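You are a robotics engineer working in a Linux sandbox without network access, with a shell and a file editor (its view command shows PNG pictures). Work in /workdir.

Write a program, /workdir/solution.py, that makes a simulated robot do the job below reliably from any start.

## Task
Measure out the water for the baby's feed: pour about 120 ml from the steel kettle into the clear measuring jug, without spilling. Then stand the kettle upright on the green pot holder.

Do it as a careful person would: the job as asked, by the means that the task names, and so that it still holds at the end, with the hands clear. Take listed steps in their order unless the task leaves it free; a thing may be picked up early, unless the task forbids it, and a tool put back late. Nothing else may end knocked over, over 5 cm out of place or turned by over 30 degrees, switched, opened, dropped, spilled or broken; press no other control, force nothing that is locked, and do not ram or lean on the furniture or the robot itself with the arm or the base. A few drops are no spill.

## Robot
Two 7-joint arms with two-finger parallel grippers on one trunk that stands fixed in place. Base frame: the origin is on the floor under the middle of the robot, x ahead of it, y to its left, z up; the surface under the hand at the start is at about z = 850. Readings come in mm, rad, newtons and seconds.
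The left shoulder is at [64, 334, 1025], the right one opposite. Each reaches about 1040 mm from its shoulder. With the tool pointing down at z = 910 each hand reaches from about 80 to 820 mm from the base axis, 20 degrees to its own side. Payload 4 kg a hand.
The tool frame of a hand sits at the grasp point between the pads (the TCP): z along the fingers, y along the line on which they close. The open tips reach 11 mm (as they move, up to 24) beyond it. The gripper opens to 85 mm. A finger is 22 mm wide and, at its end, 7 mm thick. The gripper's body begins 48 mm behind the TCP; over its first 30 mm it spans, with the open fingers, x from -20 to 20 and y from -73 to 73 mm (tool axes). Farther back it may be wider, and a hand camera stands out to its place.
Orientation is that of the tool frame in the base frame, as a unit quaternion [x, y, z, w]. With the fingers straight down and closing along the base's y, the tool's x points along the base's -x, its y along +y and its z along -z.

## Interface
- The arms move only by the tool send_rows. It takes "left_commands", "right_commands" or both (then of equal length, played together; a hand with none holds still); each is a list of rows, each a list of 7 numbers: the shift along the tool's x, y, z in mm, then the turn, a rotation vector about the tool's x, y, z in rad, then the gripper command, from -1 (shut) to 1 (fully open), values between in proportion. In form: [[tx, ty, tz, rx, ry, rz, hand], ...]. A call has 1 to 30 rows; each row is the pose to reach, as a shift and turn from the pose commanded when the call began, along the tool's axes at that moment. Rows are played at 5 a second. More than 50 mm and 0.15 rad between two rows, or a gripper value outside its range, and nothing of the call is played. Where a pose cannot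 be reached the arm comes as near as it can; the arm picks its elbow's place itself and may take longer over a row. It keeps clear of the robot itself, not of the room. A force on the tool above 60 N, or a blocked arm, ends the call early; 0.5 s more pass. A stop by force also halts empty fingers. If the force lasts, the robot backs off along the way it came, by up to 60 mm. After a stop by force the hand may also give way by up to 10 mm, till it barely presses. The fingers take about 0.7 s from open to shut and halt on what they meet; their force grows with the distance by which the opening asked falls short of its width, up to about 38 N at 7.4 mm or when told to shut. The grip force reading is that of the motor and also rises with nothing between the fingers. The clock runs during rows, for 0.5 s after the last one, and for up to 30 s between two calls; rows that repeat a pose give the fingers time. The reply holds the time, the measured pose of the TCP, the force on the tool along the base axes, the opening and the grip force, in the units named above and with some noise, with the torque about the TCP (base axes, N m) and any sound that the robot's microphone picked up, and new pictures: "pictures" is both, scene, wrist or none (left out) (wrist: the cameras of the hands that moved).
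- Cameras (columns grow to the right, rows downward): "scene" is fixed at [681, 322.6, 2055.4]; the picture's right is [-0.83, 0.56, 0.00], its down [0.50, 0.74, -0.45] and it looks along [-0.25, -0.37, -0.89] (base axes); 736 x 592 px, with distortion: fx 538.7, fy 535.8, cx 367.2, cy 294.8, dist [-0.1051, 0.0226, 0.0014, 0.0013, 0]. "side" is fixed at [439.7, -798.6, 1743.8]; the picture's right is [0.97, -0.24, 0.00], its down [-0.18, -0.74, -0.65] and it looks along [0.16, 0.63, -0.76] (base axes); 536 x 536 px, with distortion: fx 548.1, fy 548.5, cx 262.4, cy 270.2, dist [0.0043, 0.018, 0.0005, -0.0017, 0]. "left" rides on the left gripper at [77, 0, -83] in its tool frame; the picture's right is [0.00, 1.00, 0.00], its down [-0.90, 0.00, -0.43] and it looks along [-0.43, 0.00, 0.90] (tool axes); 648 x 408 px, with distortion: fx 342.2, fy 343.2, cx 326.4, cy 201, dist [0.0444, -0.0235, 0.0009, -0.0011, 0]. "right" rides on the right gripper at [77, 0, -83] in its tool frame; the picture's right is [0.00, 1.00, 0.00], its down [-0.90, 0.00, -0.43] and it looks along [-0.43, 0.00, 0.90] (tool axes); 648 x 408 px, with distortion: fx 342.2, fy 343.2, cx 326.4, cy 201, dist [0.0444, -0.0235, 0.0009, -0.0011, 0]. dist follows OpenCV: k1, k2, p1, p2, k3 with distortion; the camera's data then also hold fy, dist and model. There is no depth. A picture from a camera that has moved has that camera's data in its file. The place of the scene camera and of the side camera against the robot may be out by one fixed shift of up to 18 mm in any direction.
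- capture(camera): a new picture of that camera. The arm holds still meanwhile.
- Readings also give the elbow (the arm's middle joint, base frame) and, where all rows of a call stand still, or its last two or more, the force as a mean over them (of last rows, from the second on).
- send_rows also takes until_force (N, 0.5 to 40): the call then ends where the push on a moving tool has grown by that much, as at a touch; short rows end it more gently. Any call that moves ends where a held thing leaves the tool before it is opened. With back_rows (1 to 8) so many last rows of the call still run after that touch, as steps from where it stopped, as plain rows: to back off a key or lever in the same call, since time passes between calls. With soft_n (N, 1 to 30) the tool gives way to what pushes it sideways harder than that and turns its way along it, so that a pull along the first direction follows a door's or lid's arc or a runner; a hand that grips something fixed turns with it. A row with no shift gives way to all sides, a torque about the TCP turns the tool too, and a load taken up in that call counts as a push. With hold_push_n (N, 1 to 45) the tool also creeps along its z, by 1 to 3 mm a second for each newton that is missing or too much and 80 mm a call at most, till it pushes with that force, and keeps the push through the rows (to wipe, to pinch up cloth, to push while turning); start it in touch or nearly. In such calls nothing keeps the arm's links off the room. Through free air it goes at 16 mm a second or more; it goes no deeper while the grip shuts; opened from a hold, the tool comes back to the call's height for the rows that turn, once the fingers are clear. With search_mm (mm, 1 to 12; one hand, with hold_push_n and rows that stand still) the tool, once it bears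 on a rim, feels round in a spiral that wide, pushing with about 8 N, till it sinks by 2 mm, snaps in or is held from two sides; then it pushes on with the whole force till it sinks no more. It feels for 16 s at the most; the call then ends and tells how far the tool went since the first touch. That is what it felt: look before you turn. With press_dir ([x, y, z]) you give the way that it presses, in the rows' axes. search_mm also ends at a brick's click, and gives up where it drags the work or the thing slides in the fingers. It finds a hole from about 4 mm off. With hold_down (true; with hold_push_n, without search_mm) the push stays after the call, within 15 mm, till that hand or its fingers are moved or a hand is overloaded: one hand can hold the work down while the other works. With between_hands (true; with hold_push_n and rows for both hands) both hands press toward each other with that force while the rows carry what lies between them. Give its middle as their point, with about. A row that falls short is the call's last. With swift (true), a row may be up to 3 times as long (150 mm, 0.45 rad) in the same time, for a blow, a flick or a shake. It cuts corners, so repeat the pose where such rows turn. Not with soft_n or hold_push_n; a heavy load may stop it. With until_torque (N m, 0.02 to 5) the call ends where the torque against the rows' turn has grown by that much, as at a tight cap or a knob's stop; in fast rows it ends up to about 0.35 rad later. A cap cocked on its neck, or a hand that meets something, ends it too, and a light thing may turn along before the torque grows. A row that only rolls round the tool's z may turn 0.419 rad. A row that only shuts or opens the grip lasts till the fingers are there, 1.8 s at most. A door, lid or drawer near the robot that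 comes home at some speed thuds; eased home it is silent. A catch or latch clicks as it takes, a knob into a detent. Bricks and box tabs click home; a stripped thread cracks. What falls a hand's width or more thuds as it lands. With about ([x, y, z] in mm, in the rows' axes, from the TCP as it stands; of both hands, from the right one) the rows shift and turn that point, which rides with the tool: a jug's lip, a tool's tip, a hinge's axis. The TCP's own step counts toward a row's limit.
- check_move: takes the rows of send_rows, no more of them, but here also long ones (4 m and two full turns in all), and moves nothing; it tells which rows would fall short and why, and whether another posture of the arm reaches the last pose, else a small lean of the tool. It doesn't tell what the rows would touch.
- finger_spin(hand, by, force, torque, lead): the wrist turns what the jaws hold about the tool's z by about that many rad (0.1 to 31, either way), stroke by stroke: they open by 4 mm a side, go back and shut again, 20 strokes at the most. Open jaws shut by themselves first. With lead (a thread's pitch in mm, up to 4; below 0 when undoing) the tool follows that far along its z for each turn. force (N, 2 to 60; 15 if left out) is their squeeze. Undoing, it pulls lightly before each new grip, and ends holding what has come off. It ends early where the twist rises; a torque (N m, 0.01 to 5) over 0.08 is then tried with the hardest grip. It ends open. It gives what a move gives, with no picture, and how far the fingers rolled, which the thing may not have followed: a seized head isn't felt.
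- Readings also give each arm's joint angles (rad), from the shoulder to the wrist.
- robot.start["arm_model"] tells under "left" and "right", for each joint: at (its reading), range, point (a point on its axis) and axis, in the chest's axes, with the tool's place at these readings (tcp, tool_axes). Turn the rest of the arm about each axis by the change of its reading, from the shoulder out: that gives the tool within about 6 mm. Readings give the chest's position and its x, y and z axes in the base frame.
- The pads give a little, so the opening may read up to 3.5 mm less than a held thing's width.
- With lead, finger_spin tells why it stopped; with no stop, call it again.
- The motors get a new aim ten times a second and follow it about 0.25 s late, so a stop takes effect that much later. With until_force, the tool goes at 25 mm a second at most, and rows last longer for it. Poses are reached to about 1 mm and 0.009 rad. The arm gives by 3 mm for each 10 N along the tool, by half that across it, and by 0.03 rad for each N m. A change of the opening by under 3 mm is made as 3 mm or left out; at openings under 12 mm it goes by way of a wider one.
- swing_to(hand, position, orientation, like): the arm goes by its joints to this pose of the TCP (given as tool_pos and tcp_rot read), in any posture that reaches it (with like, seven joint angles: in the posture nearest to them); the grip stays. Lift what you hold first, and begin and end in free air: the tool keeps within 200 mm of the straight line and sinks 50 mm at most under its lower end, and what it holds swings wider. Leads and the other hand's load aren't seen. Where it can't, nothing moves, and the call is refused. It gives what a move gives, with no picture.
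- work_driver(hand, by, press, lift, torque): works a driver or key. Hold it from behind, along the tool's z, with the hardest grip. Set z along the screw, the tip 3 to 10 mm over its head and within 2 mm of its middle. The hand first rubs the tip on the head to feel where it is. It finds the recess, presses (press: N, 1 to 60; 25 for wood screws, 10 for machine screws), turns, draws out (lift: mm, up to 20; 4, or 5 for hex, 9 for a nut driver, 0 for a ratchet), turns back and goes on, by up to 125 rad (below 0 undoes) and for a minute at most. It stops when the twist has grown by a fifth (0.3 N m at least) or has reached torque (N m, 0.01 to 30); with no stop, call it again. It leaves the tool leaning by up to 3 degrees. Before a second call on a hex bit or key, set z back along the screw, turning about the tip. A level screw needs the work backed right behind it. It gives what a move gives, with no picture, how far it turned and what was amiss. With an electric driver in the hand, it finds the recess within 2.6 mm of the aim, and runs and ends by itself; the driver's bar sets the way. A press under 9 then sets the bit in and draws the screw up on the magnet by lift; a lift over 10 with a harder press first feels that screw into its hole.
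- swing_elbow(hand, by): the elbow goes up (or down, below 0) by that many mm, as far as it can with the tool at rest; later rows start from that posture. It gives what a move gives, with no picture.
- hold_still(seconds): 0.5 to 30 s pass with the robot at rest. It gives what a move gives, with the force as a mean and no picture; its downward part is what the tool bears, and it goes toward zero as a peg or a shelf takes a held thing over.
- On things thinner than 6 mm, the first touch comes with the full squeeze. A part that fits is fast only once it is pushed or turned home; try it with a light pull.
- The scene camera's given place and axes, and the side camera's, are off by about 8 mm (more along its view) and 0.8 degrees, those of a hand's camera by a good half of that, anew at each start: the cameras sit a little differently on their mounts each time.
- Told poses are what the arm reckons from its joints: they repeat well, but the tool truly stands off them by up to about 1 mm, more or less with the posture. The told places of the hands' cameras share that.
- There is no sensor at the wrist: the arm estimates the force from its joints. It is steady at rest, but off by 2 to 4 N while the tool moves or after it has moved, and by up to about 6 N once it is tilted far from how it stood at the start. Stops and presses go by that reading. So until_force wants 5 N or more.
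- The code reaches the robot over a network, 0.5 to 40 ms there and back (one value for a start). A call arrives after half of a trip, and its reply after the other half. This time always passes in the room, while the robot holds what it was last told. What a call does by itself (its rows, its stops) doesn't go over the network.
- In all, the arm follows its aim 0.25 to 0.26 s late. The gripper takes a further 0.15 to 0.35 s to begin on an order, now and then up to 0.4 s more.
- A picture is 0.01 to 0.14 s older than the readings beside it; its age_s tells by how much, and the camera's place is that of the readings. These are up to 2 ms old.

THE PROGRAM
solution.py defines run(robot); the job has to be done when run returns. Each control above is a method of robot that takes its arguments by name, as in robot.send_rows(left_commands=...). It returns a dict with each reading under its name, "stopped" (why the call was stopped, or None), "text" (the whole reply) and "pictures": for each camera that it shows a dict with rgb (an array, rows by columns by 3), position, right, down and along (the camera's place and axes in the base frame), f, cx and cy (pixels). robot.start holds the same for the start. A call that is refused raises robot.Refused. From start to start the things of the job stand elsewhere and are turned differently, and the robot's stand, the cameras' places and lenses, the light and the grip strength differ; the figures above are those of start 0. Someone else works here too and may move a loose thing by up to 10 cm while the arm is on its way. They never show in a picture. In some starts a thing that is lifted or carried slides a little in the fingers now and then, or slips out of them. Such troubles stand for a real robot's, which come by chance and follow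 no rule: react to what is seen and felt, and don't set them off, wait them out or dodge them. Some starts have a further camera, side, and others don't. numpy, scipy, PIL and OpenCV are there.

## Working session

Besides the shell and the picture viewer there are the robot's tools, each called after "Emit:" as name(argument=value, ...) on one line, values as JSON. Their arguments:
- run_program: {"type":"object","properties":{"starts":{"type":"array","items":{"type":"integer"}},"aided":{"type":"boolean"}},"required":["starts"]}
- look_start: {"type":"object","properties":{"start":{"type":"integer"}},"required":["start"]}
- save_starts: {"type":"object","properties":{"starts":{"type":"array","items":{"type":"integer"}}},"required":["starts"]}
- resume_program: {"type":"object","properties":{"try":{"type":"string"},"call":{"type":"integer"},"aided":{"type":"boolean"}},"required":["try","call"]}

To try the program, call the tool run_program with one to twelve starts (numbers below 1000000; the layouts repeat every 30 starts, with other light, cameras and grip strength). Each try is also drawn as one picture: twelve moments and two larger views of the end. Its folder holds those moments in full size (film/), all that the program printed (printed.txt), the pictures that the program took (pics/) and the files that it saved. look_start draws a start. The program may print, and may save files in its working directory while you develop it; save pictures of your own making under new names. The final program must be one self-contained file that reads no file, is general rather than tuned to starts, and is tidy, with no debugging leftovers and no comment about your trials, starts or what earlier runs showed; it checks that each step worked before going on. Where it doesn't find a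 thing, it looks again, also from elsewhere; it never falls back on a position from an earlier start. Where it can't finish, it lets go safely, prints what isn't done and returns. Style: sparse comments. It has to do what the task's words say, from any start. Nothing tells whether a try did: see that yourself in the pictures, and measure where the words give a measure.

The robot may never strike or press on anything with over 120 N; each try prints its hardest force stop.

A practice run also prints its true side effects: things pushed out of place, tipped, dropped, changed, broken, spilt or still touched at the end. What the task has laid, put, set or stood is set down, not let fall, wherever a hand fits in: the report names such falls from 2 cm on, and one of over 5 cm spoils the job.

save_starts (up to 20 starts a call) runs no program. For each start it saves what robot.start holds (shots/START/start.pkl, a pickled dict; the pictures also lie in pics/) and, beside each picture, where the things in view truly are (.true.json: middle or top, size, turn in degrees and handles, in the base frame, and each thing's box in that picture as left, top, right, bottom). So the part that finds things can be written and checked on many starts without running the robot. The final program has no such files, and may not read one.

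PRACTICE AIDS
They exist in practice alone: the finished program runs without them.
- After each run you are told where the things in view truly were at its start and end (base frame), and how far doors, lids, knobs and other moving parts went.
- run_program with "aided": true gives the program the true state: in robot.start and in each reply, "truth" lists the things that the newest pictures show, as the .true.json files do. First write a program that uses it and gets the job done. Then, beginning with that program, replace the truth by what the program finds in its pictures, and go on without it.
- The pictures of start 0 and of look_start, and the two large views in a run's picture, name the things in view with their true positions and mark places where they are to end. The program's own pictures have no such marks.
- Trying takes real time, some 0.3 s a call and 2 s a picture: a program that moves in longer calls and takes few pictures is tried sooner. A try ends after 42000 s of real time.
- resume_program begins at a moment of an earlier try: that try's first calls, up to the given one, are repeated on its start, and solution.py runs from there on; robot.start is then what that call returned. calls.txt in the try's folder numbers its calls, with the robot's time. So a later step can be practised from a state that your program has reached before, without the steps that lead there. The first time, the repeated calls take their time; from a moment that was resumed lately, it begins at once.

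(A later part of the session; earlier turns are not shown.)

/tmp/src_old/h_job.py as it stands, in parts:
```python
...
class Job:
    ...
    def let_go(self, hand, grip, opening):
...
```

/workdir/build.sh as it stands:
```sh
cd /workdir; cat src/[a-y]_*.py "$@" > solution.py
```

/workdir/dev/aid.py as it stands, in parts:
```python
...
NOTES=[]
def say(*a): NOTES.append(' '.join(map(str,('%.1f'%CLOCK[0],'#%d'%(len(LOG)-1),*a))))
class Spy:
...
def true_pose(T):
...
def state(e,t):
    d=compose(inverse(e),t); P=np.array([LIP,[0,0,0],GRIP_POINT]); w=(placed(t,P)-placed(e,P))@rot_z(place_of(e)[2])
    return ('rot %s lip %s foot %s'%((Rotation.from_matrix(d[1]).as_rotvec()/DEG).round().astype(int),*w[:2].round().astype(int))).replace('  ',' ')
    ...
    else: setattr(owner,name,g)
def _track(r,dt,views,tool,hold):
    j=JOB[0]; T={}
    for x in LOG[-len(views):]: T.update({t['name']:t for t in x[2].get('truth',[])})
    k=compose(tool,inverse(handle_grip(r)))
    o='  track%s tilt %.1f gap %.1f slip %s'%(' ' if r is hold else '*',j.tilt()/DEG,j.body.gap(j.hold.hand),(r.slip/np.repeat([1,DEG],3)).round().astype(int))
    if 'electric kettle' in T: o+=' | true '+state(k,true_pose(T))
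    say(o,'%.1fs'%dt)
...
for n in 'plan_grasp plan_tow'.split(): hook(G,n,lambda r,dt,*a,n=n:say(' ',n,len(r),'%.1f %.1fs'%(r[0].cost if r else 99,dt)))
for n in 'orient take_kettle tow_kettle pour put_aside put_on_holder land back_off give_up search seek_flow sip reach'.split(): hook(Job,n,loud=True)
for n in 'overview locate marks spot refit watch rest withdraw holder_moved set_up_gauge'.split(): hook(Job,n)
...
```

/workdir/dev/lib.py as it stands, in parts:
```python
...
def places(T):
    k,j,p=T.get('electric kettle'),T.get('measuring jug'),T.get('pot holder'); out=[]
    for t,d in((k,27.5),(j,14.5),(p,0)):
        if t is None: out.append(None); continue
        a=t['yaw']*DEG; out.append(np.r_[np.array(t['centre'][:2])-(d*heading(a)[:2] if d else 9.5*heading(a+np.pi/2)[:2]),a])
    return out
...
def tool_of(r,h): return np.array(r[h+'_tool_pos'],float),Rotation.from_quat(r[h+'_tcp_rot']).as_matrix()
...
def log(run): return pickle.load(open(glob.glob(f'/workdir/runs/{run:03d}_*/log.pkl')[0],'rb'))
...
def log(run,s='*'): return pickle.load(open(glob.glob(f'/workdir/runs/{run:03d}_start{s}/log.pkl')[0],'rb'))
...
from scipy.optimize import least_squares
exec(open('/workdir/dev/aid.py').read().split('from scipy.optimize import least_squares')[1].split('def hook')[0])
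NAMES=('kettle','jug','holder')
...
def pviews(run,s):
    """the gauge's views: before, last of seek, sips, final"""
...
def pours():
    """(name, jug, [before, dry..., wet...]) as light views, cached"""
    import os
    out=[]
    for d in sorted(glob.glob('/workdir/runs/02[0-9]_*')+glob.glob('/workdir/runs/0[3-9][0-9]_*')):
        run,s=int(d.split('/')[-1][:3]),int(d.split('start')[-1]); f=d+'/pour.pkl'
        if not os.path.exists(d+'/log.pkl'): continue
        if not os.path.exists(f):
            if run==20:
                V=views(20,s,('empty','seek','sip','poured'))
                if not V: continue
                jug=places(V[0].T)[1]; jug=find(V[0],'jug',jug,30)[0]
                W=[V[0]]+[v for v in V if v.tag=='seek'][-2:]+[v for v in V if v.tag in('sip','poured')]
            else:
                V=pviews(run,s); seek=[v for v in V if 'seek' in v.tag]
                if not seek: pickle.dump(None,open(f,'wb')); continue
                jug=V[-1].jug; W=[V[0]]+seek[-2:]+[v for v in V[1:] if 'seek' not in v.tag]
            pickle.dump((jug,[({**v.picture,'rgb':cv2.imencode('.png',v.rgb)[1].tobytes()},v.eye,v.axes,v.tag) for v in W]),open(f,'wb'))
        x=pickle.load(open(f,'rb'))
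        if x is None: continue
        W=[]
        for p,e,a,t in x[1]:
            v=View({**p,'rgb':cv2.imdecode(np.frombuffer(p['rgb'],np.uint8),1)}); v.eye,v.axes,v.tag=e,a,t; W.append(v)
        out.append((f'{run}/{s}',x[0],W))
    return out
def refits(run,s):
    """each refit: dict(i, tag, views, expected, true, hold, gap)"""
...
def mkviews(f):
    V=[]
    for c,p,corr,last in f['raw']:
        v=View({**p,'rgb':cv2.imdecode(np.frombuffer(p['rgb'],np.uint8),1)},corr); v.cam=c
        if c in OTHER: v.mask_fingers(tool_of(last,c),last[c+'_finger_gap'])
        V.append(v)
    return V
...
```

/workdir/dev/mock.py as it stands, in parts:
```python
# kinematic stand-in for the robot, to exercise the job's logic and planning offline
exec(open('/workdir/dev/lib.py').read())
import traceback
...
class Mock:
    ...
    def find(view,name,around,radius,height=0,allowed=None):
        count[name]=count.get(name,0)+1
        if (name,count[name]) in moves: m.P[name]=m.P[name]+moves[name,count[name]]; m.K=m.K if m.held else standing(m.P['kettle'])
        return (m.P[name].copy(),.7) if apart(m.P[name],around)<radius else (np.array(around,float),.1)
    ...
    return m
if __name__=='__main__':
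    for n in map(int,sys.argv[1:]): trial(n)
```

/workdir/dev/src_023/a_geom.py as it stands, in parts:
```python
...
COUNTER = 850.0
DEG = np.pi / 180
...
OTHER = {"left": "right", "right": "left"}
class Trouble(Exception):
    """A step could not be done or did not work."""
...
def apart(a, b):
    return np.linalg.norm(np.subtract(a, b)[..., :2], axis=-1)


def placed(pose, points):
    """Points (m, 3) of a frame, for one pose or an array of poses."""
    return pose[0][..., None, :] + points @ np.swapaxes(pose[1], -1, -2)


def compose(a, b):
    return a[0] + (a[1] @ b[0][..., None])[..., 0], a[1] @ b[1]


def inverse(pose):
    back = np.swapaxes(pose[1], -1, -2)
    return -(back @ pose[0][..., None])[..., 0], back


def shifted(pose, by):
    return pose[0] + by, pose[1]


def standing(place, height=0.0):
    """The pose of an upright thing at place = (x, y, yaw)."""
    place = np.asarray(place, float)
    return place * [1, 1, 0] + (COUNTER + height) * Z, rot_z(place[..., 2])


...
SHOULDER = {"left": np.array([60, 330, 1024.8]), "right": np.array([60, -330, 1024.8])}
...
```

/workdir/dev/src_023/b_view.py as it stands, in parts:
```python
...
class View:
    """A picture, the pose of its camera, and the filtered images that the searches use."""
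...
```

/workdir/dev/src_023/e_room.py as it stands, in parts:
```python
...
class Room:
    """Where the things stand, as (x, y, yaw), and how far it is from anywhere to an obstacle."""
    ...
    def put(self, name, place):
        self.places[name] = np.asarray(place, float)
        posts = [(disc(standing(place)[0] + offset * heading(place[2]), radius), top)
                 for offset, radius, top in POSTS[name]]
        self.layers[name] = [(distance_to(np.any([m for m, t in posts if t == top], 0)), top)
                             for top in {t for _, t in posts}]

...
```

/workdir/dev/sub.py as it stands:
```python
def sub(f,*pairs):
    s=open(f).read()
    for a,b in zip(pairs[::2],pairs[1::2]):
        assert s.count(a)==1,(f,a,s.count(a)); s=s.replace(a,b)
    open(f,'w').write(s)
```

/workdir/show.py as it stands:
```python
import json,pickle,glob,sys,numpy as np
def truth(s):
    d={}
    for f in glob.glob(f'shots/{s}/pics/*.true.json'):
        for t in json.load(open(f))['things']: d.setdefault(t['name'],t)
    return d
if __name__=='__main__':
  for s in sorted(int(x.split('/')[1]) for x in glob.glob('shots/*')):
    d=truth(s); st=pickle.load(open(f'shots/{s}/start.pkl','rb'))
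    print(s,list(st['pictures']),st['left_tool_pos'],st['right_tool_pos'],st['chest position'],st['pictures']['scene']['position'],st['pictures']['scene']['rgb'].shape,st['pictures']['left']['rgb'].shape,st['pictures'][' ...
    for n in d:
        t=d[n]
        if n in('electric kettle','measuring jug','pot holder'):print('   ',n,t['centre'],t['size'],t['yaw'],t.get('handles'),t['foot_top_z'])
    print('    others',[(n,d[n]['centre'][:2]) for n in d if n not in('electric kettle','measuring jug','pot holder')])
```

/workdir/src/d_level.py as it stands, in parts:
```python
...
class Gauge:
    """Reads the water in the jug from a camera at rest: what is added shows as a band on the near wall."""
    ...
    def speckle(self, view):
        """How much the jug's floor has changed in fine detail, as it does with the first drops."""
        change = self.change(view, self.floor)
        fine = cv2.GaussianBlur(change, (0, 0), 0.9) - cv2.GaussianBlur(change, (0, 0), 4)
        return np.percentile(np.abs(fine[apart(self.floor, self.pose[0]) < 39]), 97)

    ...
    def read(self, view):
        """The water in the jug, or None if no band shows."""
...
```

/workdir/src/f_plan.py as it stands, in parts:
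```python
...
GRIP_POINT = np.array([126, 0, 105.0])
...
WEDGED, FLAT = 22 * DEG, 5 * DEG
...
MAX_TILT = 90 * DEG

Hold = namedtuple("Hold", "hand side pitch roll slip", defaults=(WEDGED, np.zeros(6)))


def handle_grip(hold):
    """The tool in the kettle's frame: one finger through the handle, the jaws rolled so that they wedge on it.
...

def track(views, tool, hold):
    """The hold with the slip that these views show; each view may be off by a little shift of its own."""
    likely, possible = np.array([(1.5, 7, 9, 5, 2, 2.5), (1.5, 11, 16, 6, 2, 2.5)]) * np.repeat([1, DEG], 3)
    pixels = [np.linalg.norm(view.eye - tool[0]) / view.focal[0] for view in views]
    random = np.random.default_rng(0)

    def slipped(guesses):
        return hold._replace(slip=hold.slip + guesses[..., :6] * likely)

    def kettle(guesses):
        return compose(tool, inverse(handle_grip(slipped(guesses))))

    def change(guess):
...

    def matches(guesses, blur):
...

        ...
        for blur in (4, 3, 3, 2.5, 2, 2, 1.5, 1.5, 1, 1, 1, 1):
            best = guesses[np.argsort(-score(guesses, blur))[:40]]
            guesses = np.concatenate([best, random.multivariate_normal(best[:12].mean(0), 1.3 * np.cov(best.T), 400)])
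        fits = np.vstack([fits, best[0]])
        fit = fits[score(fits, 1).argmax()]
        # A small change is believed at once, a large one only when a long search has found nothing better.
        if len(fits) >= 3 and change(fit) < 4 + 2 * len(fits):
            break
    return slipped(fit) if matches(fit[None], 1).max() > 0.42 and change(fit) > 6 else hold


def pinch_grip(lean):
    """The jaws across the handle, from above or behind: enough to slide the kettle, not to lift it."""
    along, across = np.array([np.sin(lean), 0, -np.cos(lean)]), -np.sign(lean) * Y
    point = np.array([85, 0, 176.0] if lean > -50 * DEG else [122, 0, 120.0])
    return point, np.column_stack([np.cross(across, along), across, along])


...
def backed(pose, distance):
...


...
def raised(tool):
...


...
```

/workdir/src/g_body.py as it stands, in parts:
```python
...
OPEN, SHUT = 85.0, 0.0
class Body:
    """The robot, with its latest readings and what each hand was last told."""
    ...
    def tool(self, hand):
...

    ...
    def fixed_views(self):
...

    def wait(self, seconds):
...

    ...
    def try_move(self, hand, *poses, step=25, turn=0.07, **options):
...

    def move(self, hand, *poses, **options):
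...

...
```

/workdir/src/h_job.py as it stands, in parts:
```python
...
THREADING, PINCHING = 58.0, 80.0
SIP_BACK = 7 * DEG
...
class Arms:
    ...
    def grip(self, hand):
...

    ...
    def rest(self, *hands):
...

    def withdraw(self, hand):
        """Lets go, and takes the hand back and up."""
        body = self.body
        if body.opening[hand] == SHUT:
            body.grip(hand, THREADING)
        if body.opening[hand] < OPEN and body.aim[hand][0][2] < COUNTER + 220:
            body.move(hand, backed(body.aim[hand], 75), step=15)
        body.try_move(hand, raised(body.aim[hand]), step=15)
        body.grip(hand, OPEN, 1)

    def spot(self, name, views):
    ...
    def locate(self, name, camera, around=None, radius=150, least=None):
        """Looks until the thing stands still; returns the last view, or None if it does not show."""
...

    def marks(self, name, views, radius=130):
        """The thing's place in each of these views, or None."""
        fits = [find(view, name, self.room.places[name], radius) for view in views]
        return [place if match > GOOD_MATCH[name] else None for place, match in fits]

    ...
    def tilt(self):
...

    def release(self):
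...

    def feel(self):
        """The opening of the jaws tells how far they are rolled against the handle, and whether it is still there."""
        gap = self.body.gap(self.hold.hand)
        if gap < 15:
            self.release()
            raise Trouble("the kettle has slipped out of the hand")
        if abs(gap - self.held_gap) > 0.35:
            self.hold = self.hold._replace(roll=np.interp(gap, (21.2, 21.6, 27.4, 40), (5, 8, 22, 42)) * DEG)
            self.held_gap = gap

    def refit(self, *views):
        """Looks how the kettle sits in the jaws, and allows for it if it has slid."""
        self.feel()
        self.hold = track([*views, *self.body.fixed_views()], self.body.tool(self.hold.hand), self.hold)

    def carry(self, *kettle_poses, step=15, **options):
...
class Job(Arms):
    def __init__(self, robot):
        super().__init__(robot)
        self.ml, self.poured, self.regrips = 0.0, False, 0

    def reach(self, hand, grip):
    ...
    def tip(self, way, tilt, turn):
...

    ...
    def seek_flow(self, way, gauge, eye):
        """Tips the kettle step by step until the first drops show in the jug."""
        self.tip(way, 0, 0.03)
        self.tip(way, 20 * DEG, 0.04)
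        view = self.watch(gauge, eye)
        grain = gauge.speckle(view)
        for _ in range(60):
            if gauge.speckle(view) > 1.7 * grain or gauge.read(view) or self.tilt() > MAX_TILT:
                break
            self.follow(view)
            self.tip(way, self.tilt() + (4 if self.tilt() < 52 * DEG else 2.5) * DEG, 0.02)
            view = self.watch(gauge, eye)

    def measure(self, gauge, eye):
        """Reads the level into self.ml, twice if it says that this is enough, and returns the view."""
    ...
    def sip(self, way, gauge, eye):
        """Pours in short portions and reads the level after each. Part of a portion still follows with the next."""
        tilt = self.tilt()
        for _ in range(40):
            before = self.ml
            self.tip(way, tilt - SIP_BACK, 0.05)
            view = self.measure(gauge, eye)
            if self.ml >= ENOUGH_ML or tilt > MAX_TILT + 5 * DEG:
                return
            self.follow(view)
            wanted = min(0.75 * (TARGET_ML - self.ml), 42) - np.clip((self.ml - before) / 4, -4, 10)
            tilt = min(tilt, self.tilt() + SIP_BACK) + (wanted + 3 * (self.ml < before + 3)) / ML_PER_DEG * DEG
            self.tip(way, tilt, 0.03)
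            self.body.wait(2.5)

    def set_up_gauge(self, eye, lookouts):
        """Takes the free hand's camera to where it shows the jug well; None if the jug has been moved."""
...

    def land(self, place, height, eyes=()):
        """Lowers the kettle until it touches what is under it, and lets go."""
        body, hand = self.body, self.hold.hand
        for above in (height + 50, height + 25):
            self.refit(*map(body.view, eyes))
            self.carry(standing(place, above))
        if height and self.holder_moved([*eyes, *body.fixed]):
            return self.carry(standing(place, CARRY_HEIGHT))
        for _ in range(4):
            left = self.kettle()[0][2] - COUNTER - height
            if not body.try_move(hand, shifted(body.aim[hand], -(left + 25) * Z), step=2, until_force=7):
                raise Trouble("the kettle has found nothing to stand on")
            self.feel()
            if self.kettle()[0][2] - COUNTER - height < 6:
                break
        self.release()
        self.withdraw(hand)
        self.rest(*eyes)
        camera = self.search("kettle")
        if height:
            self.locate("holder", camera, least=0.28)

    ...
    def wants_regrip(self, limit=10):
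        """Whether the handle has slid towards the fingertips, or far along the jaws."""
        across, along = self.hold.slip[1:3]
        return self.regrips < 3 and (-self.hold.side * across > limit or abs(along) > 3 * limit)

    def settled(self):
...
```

```bash
cd /workdir; export OMP_NUM_THREADS=1; cat > dev/speck.py <<'E'
exec(open('/workdir/dev/lib.py').read())
from multiprocessing import Pool
import copy
def one(d):
    run,s=int(d.split('/')[-1][:3]),int(d.split('start')[-1])
    try: V=pviews(run,s)
    except Exception as e: return d+' '+repr(e)
    if len(V)<3: return d
    g=Gauge(V[0],V[-1].jug,0); a=[]; b=[]; prev=V[0]
    for v in V[1:]:
        if g.read(v): break
        h=copy.copy(g); h.before=prev; prev=v
        m='' if 'seek' in v.tag else 's'
        a.append('%d%s'%(g.speckle(v)*1000,m)); b.append('%d'%(h.speckle(v)*1000))
    return f'{run}/{s} '+' '.join(a)+'\n      prev: '+' '.join(b)
if __name__=='__main__':
    D=[d[:-8] for d in sorted(glob.glob('/workdir/runs/02[4-9]_*/log.pkl'))]
    with Pool(3) as p:
        for o in p.imap(one,D): print(o)
E
python dev/speck.py
```

```text
24/108 9 9 9 9 9 15 15 13 16 16s 14s 14s 18s 15s 16s 17s 18s 18s 18s 19s 22s 20s 48s 68s 54s
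      prev: 9 9 9 9 9 16 16 15 23 27 16 10 25 27 25 19 18 17 11 13 16 30 47 79 80
24/109 28 26 26 28 27 31 27 27 26 29 30 30 28 30 29 27 28 27 27 30 28 30 28 54 98s 90s
      prev: 28 31 30 29 30 32 34 28 30 32 32 31 32 31 32 30 31 31 29 33 34 33 30 57 99 126
24/110 21 20 19 21 21 20 21 20 20 20 20 21 20 20 20 18 20 20 20 19 85 78s
      prev: 21 21 20 20 22 20 19 18 19 19 20 19 18 20 19 18 18 18 19 19 84 111
24/111 20 20 20 19 20 20 20 20 20 21 20 20 20 19 20 20 20 21 21 20 104 86s
      prev: 20 20 21 19 18 20 19 18 19 21 20 20 20 19 19 19 19 19 19 20 103 128
24/113 16 16 16 16 16 16 15 16 15 16 16 16 16 15 16 16 15 16 17 17 16 15 77 55s
      prev: 16 16 16 17 16 16 13 14 16 16 16 15 15 16 16 15 15 15 16 16 16 16 78 91
24/114 11 11 11 11 11 10 10 12 10 11 12 11 11 10 11 11 12 78 93s 81s
      prev: 11 12 10 10 10 10 10 10 11 11 11 10 10 11 11 10 11 78 93 116
24/90 13 12 12 12 12 13 12 12 11 13 12 13 12 12 12 12 12 12 12 12 94 96s
      prev: 13 12 12 11 12 13 12 11 11 12 12 13 13 12 12 12 11 11 11 12 95 137
24/91 18 18 17 19 19 19 21 21 20 19 20 22 22 23 21 20 21 21 19 21 25 36 41s 78s 73s
      prev: 18 17 17 17 19 20 20 19 19 18 20 23 22 21 28 20 24 24 23 23 28 27 24 89 98
24/94 16 17 17 20 19 19 19 19 22 19 19 20 19 21 18 22 20 62 64s 56s 58s
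      prev: 16 18 18 17 16 19 17 17 17 18 18 19 17 16 17 17 16 62 77 76 69
24/96 15 16 16 19 17 19 21 21 22 20 20 21 22 21 22 23 24 21 19 22 21 21 21 106 127s
      prev: 15 14 17 18 18 22 27 16 17 16 21 18 27 19 30 22 21 25 26 26 27 27 25 105 170
24/97 8 9 9 9 9 9 12 12 15 12s 11s 13s 13s 13s 15s 15s 15s 14s 16s 17s 17s 14s 16s 77s 103s 73s
      prev: 8 9 9 9 9 9 12 12 17 19 9 17 19 16 20 14 11 13 12 12 10 16 14 76 125 122
24/99 12 13 13 16 23 13s 13s 14s 22s 24s 23s 24s 26s 27s 29s 31s 29s 30s 29s 29s 30s 28s 27s 37s 109s 96s
      prev: 12 12 12 16 24 23 12 13 23 16 27 14 33 26 37 30 24 22 23 15 31 22 24 38 117 144
26/1003 23 21 22 24 23 20 24 24 23 22 22 23 21 23 23 21 22 57 104s 104s
      prev: 23 25 23 25 26 23 24 26 25 25 22 23 22 23 24 23 23 59 117 142
26/35122 9 8 9 11 11 12 12 12 12 12 14 15 15 14 16 13s 15s 23s 67s 86s 66s
      prev: 9 9 8 11 10 9 9 9 9 8 10 9 9 9 9 10 9 20 57 99 104
26/400016 12 11 11 10 12 10 10 11 11 10 10 12 11 12 11 11 11 11 11 12 56 53s
      prev: 12 13 12 11 12 11 11 12 11 11 11 11 12 12 12 11 11 11 11 12 55 81
26/48870 22 23 22 23 23 21 23 23 22 23 22 22 24 22 22 20 22 22 22 79 89s
      prev: 22 23 23 23 25 22 24 24 24 25 24 24 23 25 24 23 22 24 23 77 122
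26/600458 14 14 15 14 14 15 16 15 15 17 15 25 16s 17s 27s 25s 25s 26s 26s 25s 25s 40s 98s 95s 81s
      prev: 14 15 14 14 14 15 17 16 15 17 18 24 25 17 21 17 18 16 16 16 18 36 101 133 126
26/700129 30 29 28 30 32 29 30 29 27 28 31 28 28 29 28 26 30 27 67
      prev: 30 31 28 29 31 31 29 30 28 27 27 28 27 28 28 27 27 29 69
26/77004 10 11 10 10 10 10 10 10 10 10 10 10 10 10 10 10 10 10 78 79s
      prev: 10 10 10 10 10 10 10 10 10 9 10 10 10 10 9 9 10 10 78 108
26/950505 15 16 15 15 16 15 15 15 15 16 16 15 16 16 15 15 15 16 16 16
      prev: 15 15 14 14 15 16 15 15 14 15 15 16 15 15 15 14 15 16 16 17
29/325 8 8 8 8 14 8s 8s 7s 8s 14s 20s 19s 18s 18s 18s 18s 18s 20s 17s 17s 17s 18s 21s 20s 20s 19s 19s 19s 21s 20s 69s 88s 82s 81s
      prev: 8 7 7 8 13 14 8 8 7 14 18 17 14 10 11 13 19 10 24 11 12 14 30 26 20 13 10 11 13 17 70 110 111 114
```

```bash
cd /workdir; export OMP_NUM_THREADS=1; nproc; cat > dev/lost.py <<'E'
exec(open('/workdir/dev/lib.py').read())
from multiprocessing import Pool
src=open('/workdir/src/f_plan.py').read(); src=src[src.index('def track'):src.index('def pinch_grip')]
src=src.replace('def track(views, tool, hold)','def track2(views, tool, hold, L=None)').replace('    pixels = [','    if L is not None: likely=possible=np.array(L)*np.repeat([1,DEG],3)\n    pixels = [')
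src=src[:src.index('    return slipped(fit) if')]+'    return slipped(fit), matches(fit[None],1)[:,0]\n'
exec(src)
LOOSE=(8,12,16,20,6,20)
def fmt(h): return (h.slip/np.repeat([1,DEG],3)).round().astype(int)
def one(d):
    run,s=int(d.split('/')[-1][:3]),int(d.split('start')[-1]); out=[]
    for f in refits(run,s)[::2]:
        if np.shape(f['hold'].slip)!=(6,): return ''
        h,m=track2(mkviews(f),f['tool'],f['hold']); out.append((m.max(),m.mean(),len(m)))
    o=np.array(out); return f'{run}/{s} n {len(o)} max-match lowest {np.sort(o[:,0])[:3]} mean lowest {np.sort(o[:,1])[:3]} median {np.median(o[:,1]):.2f}'
if __name__=='__main__':
    L=pickle.load(open('/workdir/runs/028_start325/probe.pkl','rb')); tool=tool_of(L[0][1],'right')
    corr=pickle.load(open('/workdir/runs/029_start325/log.pkl','rb'))[-1][2]['job']['corr']
    V=[]
    for n,c in(('415','scene'),('416','side')):
        p=json.load(open(f'/workdir/runs/028_start325/pics/{n}_{c}.json')); p['rgb']=cv2.imread(f'/workdir/runs/028_start325/pics/{n}_{c}.png')[...,::-1].copy(); V.append(View(p,corr[c]))
    hold=Hold('right',1,12*DEG,38*DEG,np.array([0,22,33,11*DEG,-4*DEG,6*DEG]))
    for W in (V,V[:1]):
      for l in (None,LOOSE):
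        h,m=track2(W,tool,hold,l); print(fmt(h),m,state(compose(tool,inverse(handle_grip(h))),true_pose(L[0][2])))
    D=[d[:-8] for d in sorted(glob.glob('/workdir/runs/02[6-9]_*/log.pkl'))]
    with Pool(3) as p:
        for o in p.imap(one,D): print(o,flush=True)
E
time python dev/lost.py
```

```text
1
[ 0 -6 25  5 -4  8] [0.07 0.19] rot [-21 -2 -26] lip [ 28 71 -23] foot [ 12 -26 -1]
[-11   9  37  30   2  30] [0.74 0.7 ] rot [ 2 -1 -1] lip [ 3 -6 7] foot [ 7 -3 8]
[ 0 14 26  3 -2  6] [0.09] rot [-24 -1 -27] lip [ 32 98 -14] foot [ 7 -7 5]
[-9 14 34 30  2 30] [0.75] rot [ 1 0 -1] lip [ 6 -2 5] foot [7 0 5]
26/1003 n 14 max-match lowest [0.52 0.55 0.55] mean lowest [0.38 0.38 0.38] median 0.41
26/35122 n 17 max-match lowest [0.24 0.24 0.34] mean lowest [0.14 0.16 0.22] median 0.41
26/400016 n 17 max-match lowest [0.61 0.62 0.63] mean lowest [0.58 0.59 0.59] median 0.67multiprocessing.pool.RemoteTraceback: 
"""
Traceback (most recent call last):
  File "/workdir/dev/lost.py", line 14, in one
    o=np.array(out); return f'{run}/{s} n {len(o)} max-match lowest {np.sort(o[:,0])[:3]} mean lowest {np.sort(o[:,1])[:3]} median {np.median(o[:,1]):.2f}'
                                                                             ~^^^^^
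IndexError: too many indices for array: array is 1-dimensional, but 2 were indexed
"""

The above exception was the direct cause of the following exception:

Traceback (most recent call last):
  File "/workdir/dev/lost.py", line 27, in <module>
    for o in p.imap(one,D): print(o,flush=True)
             ~~~~~~^^^^^^^
IndexError: too many indices for array: array is 1-dimensional, but 2 were indexed

real	0m38.072s
user	1m4.833s
sys	0m3.639s
```

```bash
cd /workdir; export OMP_NUM_THREADS=1; cat > dev/lost2.py <<'E'
s_=open('/workdir/dev/lost.py').read(); exec(s_[:s_.index('def one')])
def one(d):
    run,s=int(d.split('/')[-1][:3]),int(d.split('start')[-1]); out=[]
    for f in refits(run,s)[::3]:
        if np.shape(f['hold'].slip)!=(6,): return ''
        V=mkviews(f)
        for W in [V]+[[v] for v in V if v.cam not in OTHER]:
            k=compose(f['tool'],inverse(handle_grip(f['hold'])))
            h,m=track2(W,f['tool'],f['hold'])
            if m.max()<=0.42:
                h,m2=track2(W,f['tool'],f['hold'],LOOSE)
                out.append(f"{run}/{s} #{f['i']} {[v.cam for v in W]} {m} loose {m2} {fmt(h)-fmt(f['hold'])}")
    return '\n'.join(out)
if __name__=='__main__':
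    D=[d[:-8] for d in sorted(glob.glob('/workdir/runs/02[4-9]_*/log.pkl'))]
    with Pool(3) as p:
        for o in p.imap(one,D):
            if o: print(o,flush=True)
E
time timeout 560 python dev/lost2.py
```

```text
24/109 #111 ['side'] [0.34] loose [0.45] [  4  -9   4 -25   3  -6]
24/109 #123 ['side'] [0.31] loose [0.45] [  2 -15  -4 -32   2  -2]
24/110 #122 ['side'] [0.4] loose [0.4] [ 0 -2  0 -1 -1 -2]
24/110 #155 ['side'] [0.38] loose [0.37] [ 2  1  1 -1  0 -2]
24/90 #116 ['side'] [0.31] loose [0.43] [ -3  -2 -11   6   8  16]
24/90 #128 ['side'] [0.41] loose [0.42] [ -1   1 -13  -4   1   2]
24/90 #140 ['side'] [0.38] loose [0.43] [  2 -14  -6  12   9   6]
24/90 #152 ['side'] [0.37] loose [0.37] [ 2  1 -3 -1  0  8]
24/90 #173 ['side'] [0.34] loose [0.37] [ 0  2 -4  0  0  8]
24/90 #211 ['side'] [0.24] loose [0.47] [  1   0 -24  12   6  15]
24/94 #127 ['side'] [0.29] loose [0.47] [ -2   1 -10 -17   1 -32]
24/94 #148 ['side'] [0.34] loose [0.45] [ -2   3  -3 -21   3 -28]
26/1003 #99 ['side'] [0.27] loose [0.37] [ -5   4  -8  20   6 -42]
26/1003 #111 ['side'] [0.31] loose [0.42] [-10 -19   6  15   3   8]
26/1003 #123 ['side'] [0.28] loose [0.49] [ 1 -9 29 29  8 41]
26/1003 #135 ['side'] [0.4] loose [0.4] [-3 -4 -3  0  0 -4]
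26/1003 #156 ['side'] [0.4] loose [0.41] [ 0 -5 -2  1  1 -2]
26/1003 #177 ['side'] [0.36] loose [0.38] [ 2 -4 -6  4  3  8]
26/1003 #213 ['side'] [0.41] loose [0.43] [ 2 -7 -1  1 -1 -4]
26/35122 #105 ['scene'] [0.36] loose [0.37] [-3 -5 -1  2  0 -2]
26/35122 #117 ['left', 'scene', 'side'] [0.22 0.23 0.33] loose [0.01 0.22 0.29] [ 5  1  6  0  1 -4]
26/35122 #117 ['scene'] [0.37] loose [0.43] [  2   6  -8 -10   7   5]
26/35122 #117 ['side'] [0.35] loose [0.32] [ 3  2  1 -2  0  1]
26/35122 #135 ['left', 'scene', 'side'] [0.21 0.22 0.35] loose [0.12 0.2  0.3 ] [-3  0  0 -1  0  1]
26/35122 #135 ['scene'] [0.4] loose [0.41] [ 1  4 -9 -9  8  6]
26/35122 #135 ['side'] [0.36] loose [0.28] [ 1 -1  5  1  2 -3]
26/35122 #156 ['left', 'scene', 'side'] [0.24 0.15 0.19] loose [0.   0.31 0.27] [  0   3  -4 -20  11 -13]
26/35122 #156 ['scene'] [0.4] loose [0.43] [ -1 -10  -8  -1   6 -14]
26/35122 #156 ['side'] [0.21] loose [0.31] [  4  -5   3 -23   8  -7]
26/35122 #177 ['left', 'scene', 'side'] [0.01 0.35 0.05] loose [-0.04  0.39  0.26] [  8 -16  -8 -20   3  14]
26/35122 #177 ['scene'] [0.35] loose [0.46] [ -2   5   0  -8   4 -14]
26/35122 #177 ['side'] [0.12] loose [0.3] [ -1  -5  10 -24  -3  16]
real	3m30.350s
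user	6m40.692s
sys	0m12.874s
```

```bash
cd /workdir; export OMP_NUM_THREADS=1; grep "track" runs/026_start35122/notes.txt | sed -n '8,30p' | cut -c1-140 | awk 'NR%3==0'; cp -r src src_027; python - <<'E'
exec(open('dev/sub.py').read())
sub('src/f_plan.py',
'''Hold = namedtuple("Hold", "hand side pitch roll slip", defaults=(WEDGED, np.zeros(6)))
''','''Hold = namedtuple("Hold", "hand side pitch roll slip twisted", defaults=(WEDGED, np.zeros(6), False))

# How the handle may move in the jaws (mm and degrees), between two looks and in all, and the match that proves it.
SLIDING = ((1.5, 7, 9, 5, 2, 2.5), (1.5, 11, 16, 6, 2, 2.5)), 0.42
TWISTING = ((8, 12, 16, 20, 6, 20),) * 2, 0.58
''',
'''def track(views, tool, hold):
    """The hold with the slip that these views show; each view may be off by a little shift of its own."""
    likely, possible = np.array([(1.5, 7, 9, 5, 2, 2.5), (1.5, 11, 16, 6, 2, 2.5)]) * np.repeat([1, DEG], 3)
''','''def track(views, tool, hold, spreads, proof):
    """The hold with the slip that these views show, or None; each view may be off by a little shift of its own."""
    likely, possible = np.array(spreads) * np.repeat([1, DEG], 3)
''',
'''    return slipped(fit) if matches(fit[None], 1).max() > 0.42 and change(fit) > 6 else hold
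''','''    if matches(fit[None], 1).max() > proof:
        return slipped(fit) if change(fit) > 6 else hold
''')
sub('src/h_job.py',
'''        self.hold = track([*views, *self.body.fixed_views()], self.body.tool(self.hold.hand), self.hold)
''','''        views, tool, hold = [*views, *self.body.fixed_views()], self.body.tool(self.hold.hand), self.hold
        self.hold = (track(views, tool, hold, *SLIDING)
                     or hold._replace(twisted=hold.twisted or bool(track(views, tool, hold, *TWISTING))))
''',
'''    def marks(self, name, views, radius=130):
        """The thing's place in each of these views, or None."""
        fits = [find(view, name, self.room.places[name], radius) for view in views]
''','''    def marks(self, name, views, radius=130, height=0.0):
        """The thing's place in each of these views, or None."""
        fits = [find(view, name, self.room.places[name], radius, height) for view in views]
''',
'''    def withdraw(self, hand):
        """Lets go, and takes the hand back and up."""
        body = self.body
        if body.opening[hand] == SHUT:
            body.grip(hand, THREADING)
        if body.opening[hand] < OPEN and body.aim[hand][0][2] < COUNTER + 220:
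            body.move(hand, backed(body.aim[hand], 75), step=15)
        body.try_move(hand, raised(body.aim[hand]), step=15)
        body.grip(hand, OPEN, 1)
''','''    def rise(self, hand):
        self.body.try_move(hand, raised(self.body.aim[hand]), step=15)
        self.body.grip(hand, OPEN, 1)

    def withdraw(self, hand):
        """Lets go, and takes the hand back and up."""
        body = self.body
        if body.opening[hand] == SHUT:
            body.grip(hand, THREADING)
        if body.opening[hand] < OPEN and body.aim[hand][0][2] < COUNTER + 220:
            body.move(hand, backed(body.aim[hand], 75), step=15)
        self.rise(hand)
''',
'''        self.ml, self.poured, self.regrips = 0.0, False, 0
''','''        self.ml, self.flow_tilt, self.poured, self.regrips = 0.0, MAX_TILT, False, 0
''',
'''        grain = gauge.speckle(view)
        for _ in range(60):
            if gauge.speckle(view) > 1.7 * grain or gauge.read(view) or self.tilt() > MAX_TILT:
''','''        drops = max(1.7 * gauge.speckle(view), 0.035)
        for _ in range(60):
            if gauge.speckle(view) > drops or gauge.read(view) or self.tilt() > self.flow_tilt:
''',
'''        for _ in range(40):
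            before = self.ml
            self.tip(way, tilt - SIP_BACK, 0.05)
            view = self.measure(gauge, eye)
''','''        for _ in range(60):
            before = self.ml
            self.tip(way, tilt - SIP_BACK, 0.05)
            view = self.measure(gauge, eye)
            if self.ml > before + 3:
                self.flow_tilt = tilt - 5 * DEG
''',
'''            self.tip(way, tilt, 0.03)
            self.body.wait(2.5)
''','''            self.tip(way, tilt, 0.03)
            self.body.wait(2.5)
        raise Trouble("the jug does not fill")
''',
'''    def land(self, place, height, eyes=()):
''','''    def let_go(self, height):
        """Draws the finger out of the handle where that is widest, and looks that the kettle has stayed behind."""
        body, room, hand = self.body, self.room, self.hold.hand

        def handle(place):
            return placed(standing(place, height + 10), GRIP_POINT[None])[0]

        self.release()
        body.grip(hand, THREADING)
        for _ in range(3):
            inside = handle(room.places["kettle"]), body.aim[hand][1]
            body.try_move(hand, inside, step=6)
            body.move(hand, backed(body.aim[hand], 75), step=15)
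            marks = [mark for mark in self.marks("kettle", body.fixed_views(), height=height) if mark is not None]
            if not marks or max(apart(handle(mark), body.aim[hand][0]) for mark in marks) > 35:
                return self.rise(hand)
            body.try_move(hand, inside, step=6)
            any(self.locate("kettle", camera) for camera in body.fixed)
        raise Trouble("the finger is caught in the handle")

    def land(self, place, height, eyes=()):
''',
'''        self.release()
        self.withdraw(hand)
        self.rest(*eyes)
''','''        self.let_go(height)
        self.rest(*eyes)
''',
'''        """Whether the handle has slid towards the fingertips, or far along the jaws."""
        across, along = self.hold.slip[1:3]
        return self.regrips < 3 and (-self.hold.side * across > limit or abs(along) > 3 * limit)
''','''        """Whether the handle has slid to either end of the pads or far across them, or has twisted round."""
        inward, across = self.hold.side * self.hold.slip[1], self.hold.slip[2]
        firm = -limit < inward < limit + 8 and abs(across) < 3 * limit and not self.hold.twisted
        return self.regrips < 3 and not firm
''')
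sub('dev/aid.py','''def _track(r,dt,views,tool,hold):
''','''def _track(r,dt,views,tool,hold,spreads,proof):
    if r is None or proof>.5: return say('  track LOST' if proof<.5 else '  twisted %s'%bool(r))
''',"'orient take_kettle","'let_go orient take_kettle")
E
cat > dev/resume325.py <<'E'


def run(robot):
    def go(robot):
        L=pickle.load(open('/workdir/dev/s325.pkl','rb')) if False else S325
        b=Body.__new__(Body); b.robot=robot; b.readings=dict(robot.start); b.aim={h:b.tool(h) for h in SHOULDER}
        b.opening=dict(left=OPEN,right=SHUT); b.fixed=['scene','side']; b.correction={k:np.array(v) for k,v in L['corr'].items()}
        j=Job.__new__(Job); j.body=b; j.room=Room(); j.oriented=True; j.held_gap=37.6
        j.hold=Hold('right',1,12*DEG,38*DEG,np.array([0,22,33,6*DEG,-4*DEG,4*DEG]))
        j.ml,j.flow_tilt,j.poured,j.regrips=120.,MAX_TILT,True,0
        JOB.append(j)
        for n in('jug','holder'): j.room.put(n,np.array(L['places'][n]))
        j.refit(); say('twisted',j.hold.twisted,j.kettle()[0],Rotation.from_matrix(j.kettle()[1]).as_euler('ZYX')/DEG)
        for i in range(4): b.try_move('right',shifted(b.aim['right'],-50*Z),step=2,until_force=7); j.feel()
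        j.let_go(0)
        b.fixed_views(); say(TRUTH['electric kettle'])
    try: go(Spy(robot))
    except Exception: traceback.print_exc(file=sys.stdout)
    print('\n'.join(n[:150] for n in NOTES if 'STOP' not in n))
E
python - <<'E'
import pickle
L=pickle.load(open('/workdir/runs/029_start325/log.pkl','rb')); j=L[330][2]['job']
open('/workdir/dev/resume325.py','a').write('S325=%r\n'%{k:{n:v.tolist() for n,v in j[k].items()} for k in('corr','places')})
E
sh build.sh dev/aid.py dev/resume325.py; python -c "import solution"
```

```text
165.6 #93   track  tilt 41.3 gap 26.8 slip [ 0 11  4 -3  0  1] | true rot [-1 0 -1] lip [ 1 8 -1] foot [2 4 0] 1.0s
174.0 #105   track* tilt 46.8 gap 23.5 slip [ 0  5  5 -1  0  0] | true rot [ 1 0 -3] lip [ 3 8 -2] foot [4 7 0] 0.9s
181.4 #117   track  tilt 55.9 gap 22.0 slip [0 6 4 0 0 2] | true rot [1 1 0] lip [2 1 1] foot [ 2 2 -2] 1.3s
199.0 #135   track  tilt 55.0 gap 21.6 slip [0 6 4 0 0 2] | true rot [ 0 0 -1] lip [ 4 2 -1] foot [ 4 3 -1] 1.5s
228.2 #156   track  tilt 60.6 gap 21.6 slip [0 6 4 0 0 2] | true rot [ 0 0 -1] lip [3 2 0] foot [ 3 2 -1] 1.8s
265.5 #177   track  tilt 65.7 gap 21.6 slip [0 6 4 0 0 2] | true rot [3 1 1] lip [ 1 -8 2] foot [ 1 3 -2] 2.2s
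318.6 #211   track* tilt 3.2 gap 23.5 slip [ 0 11  9 -5  2  2] | true rot [0 0 0] lip [ 2 3 -2] foot [ 2 1 -1] 0.7s
```

Emit:
resume_program(try="027_start325", call=373, aided=true)

```text
start 325: the program ran to its end; ended at 604 s after 15 calls; force stops 0; side effects: none; picture: runs/030_start325/film.png
truly, at the start (base frame, mm): electric kettle middle [952.0, -193.0, 946.0], turned -121.0 degrees; measuring jug middle [564.0, -21.0, 922.0], turned -12.0 degrees; pot holder middle [612.0, 476.0, 856.0], turned -65.0 degrees; kitchen scale tare button middle [345.0, -684.0, 869.0], slid to -0.0 (shut 0.0, open 2.0); kitchen scale middle [400.0, -770.0, 859.0], turned 180.0 degrees
truly, at the end (base frame, mm): electric kettle middle [650.0, -204.0, 946.0], turned -141.0 degrees; measuring jug middle [564.0, -21.0, 922.0], turned -12.0 degrees; pot holder middle [612.0, 476.0, 856.0], turned -65.0 degrees; kettle switch middle [587.0, -253.0, 1038.0], turned to 0.0 degrees (shut 0.0, open 12.0); kettle lid middle [671.0, -187.0, 1035.0], turned to -0.0 degrees (shut 0.0, open 80.0)
truly, parts that move: kitchen scale tare button slides from 0 (shut) to 2 (open) mm: -0 at the start, -0 to -0 on the way, -0 at the end; kettle switch turns from 0 (shut) to 12 (open) degrees: 0 at the start, 0 to 0 on the way, 0 at the end; kettle lid turns from 0 (shut) to 80 (open) degrees: -0 at the start, -0 to -0 on the way, -0 at the end
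583.5 #2   track LOST
583.5 #2   twisted True
583.5 #2 twisted True [ 652.6 -159.7  879.6] [-131.4    1.7   -1.9]
592.7 #6 > let_go 0
592.7 #6   released; tool z 1194.0 1000.2
594.9 #6 MOVED electric kettle [653.0, -217.0, 968.0] -160.0 [645.0, -214.0, 947.0] -137.0 send_rows
597.0 #7 MOVED electric kettle [645.0, -214.0, 947.0] -137.0 [650.0, -204.0, 946.0] -141.0 send_rows
599.3 #11   find marks 736 0.75 kettle [ 671. -187.] -141 err [-0. -1. -0.] 0.7s
599.3 #11   find marks 536 0.82 kettle [ 672. -190.] -140 err [ 1. -3.  1.] 0.5s
604.4 #15 {'name': 'electric kettle', 'centre': [650.0, -204.0, 946.0], 'size': [220.0, 164.0, 193.0], 'yaw': -141.0, 'tilt': 0, 'foot_top_z': [850.0,
```

```bash
cd /workdir; export OMP_NUM_THREADS=1; sh build.sh; awk 'length>120' solution.py; wc -l solution.py; cat dev/ends.py; timeout 400 python dev/mock.py 13 25 29 2>&1 | tail -12 | cut -c1-200; sh build.sh; python dev/ends.py 027
```

```text
1627 solution.py
exec(open('/workdir/dev/lib.py').read())
ims=[]
for d in sorted(glob.glob(f'/workdir/runs/{sys.argv[1]}_*')):
    im=cv2.imread(sorted(glob.glob(d+'/film/*'))[-1])[...,::-1]; ims.append(label(cv2.resize(im,None,fx=400/im.shape[1],fy=400/im.shape[1],interpolation=cv2.INTER_AREA),d.split('start')[-1]))
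tile(ims,3)
    ~~~~~~~~~~~~~~~~^^
  File "/workdir/dev/mock.py", line 61, in <lambda>
    saved[f]=getattr(Job,f); setattr(Job,f,lambda s,*a,f=f:(steps.append(f.replace('_kettle','')[:9]),saved[f](s,*a))[1])
                                                                                                      ~~~~~~~~^^^^^^
  File "/workdir/src/h_job.py", line 260, in take_kettle
    self.refit()
    ~~~~~~~~~~^^
  File "/workdir/src/h_job.py", line 192, in refit
    self.hold = (track(views, tool, hold, *SLIDING)
                 ~~~~~^^^^^^^^^^^^^^^^^^^^^^^^^^^^^
TypeError: track() takes 3 positional arguments but 5 were given
29 ml 0 off 659 t 42 calls 21 pics 18 cpu 14 take
```

View /workdir/pics/m.png

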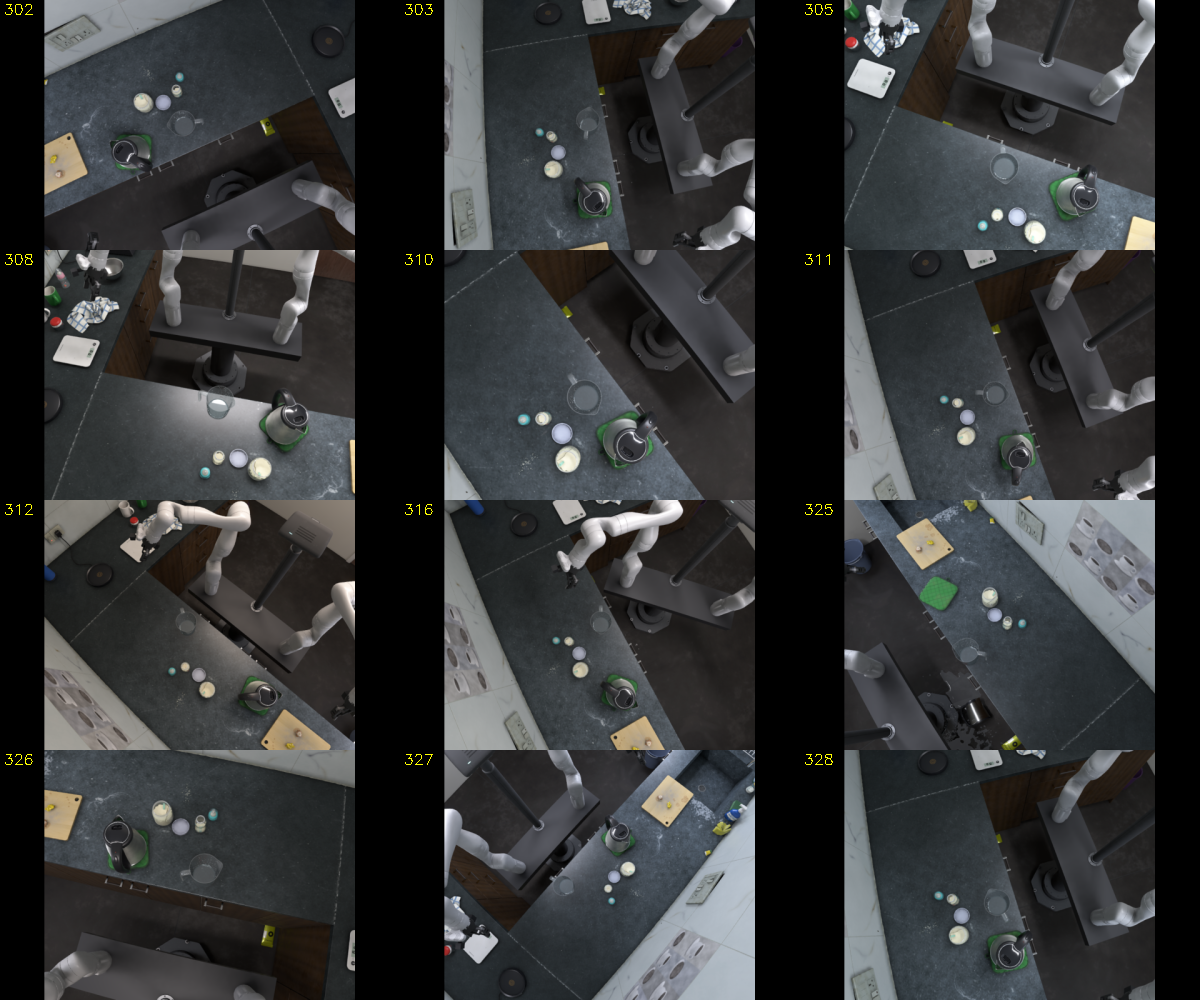

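```bash
cd /workdir; export OMP_NUM_THREADS=1; grep -n "def track" dev/mock.py; sed -i 's/def track(\([a-z]*\), *\([a-z]*\), *\([a-z]*\))/def track(\1,\2,\3,*a)/' dev/mock.py; timeout 550 python dev/mock.py 13 14 15 17 22 25 29 2>&1 | tail -20 | cut -c1-200; sh build.sh; tail -3 solution.py
```

```text
52:    def track(views,tool,hold): return hold
The jug holds about 115 ml.
13 ml 115 off 0 t 180 calls 102 pics 97 cpu 14 take pour put_on_ho search
The jug holds about 117 ml.
14 ml 117 off 0 t 157 calls 90 pics 97 cpu 15 take pour put_on_ho search
The jug holds about 115 ml.
15 ml 115 off 0 t 176 calls 100 pics 97 cpu 17 take pour put_on_ho search
The jug holds about 117 ml.
17 ml 117 off 0 t 224 calls 125 pics 113 cpu 20 take pour put_on_ho put_aside search take put_on_ho search
The jug holds about 115 ml.
22 ml 115 off 0 t 193 calls 110 pics 111 cpu 22 take pour put_on_ho put_aside search take put_on_ho search
The jug holds about 115 ml.
25 ml 115 off 0 t 235 calls 130 pics 117 cpu 35 take tow search take pour put_on_ho put_aside search take put_on_ho search
The jug holds about 117 ml.
29 ml 117 off 0 t 220 calls 123 pics 113 cpu 22 take pour put_on_ho put_aside search take put_on_ho search
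        print(f"Not done: that is not the {TARGET_ML} ml asked for.")
    if not job.settled():
        print("Not done: the kettle does not stand on the pot holder.")
```

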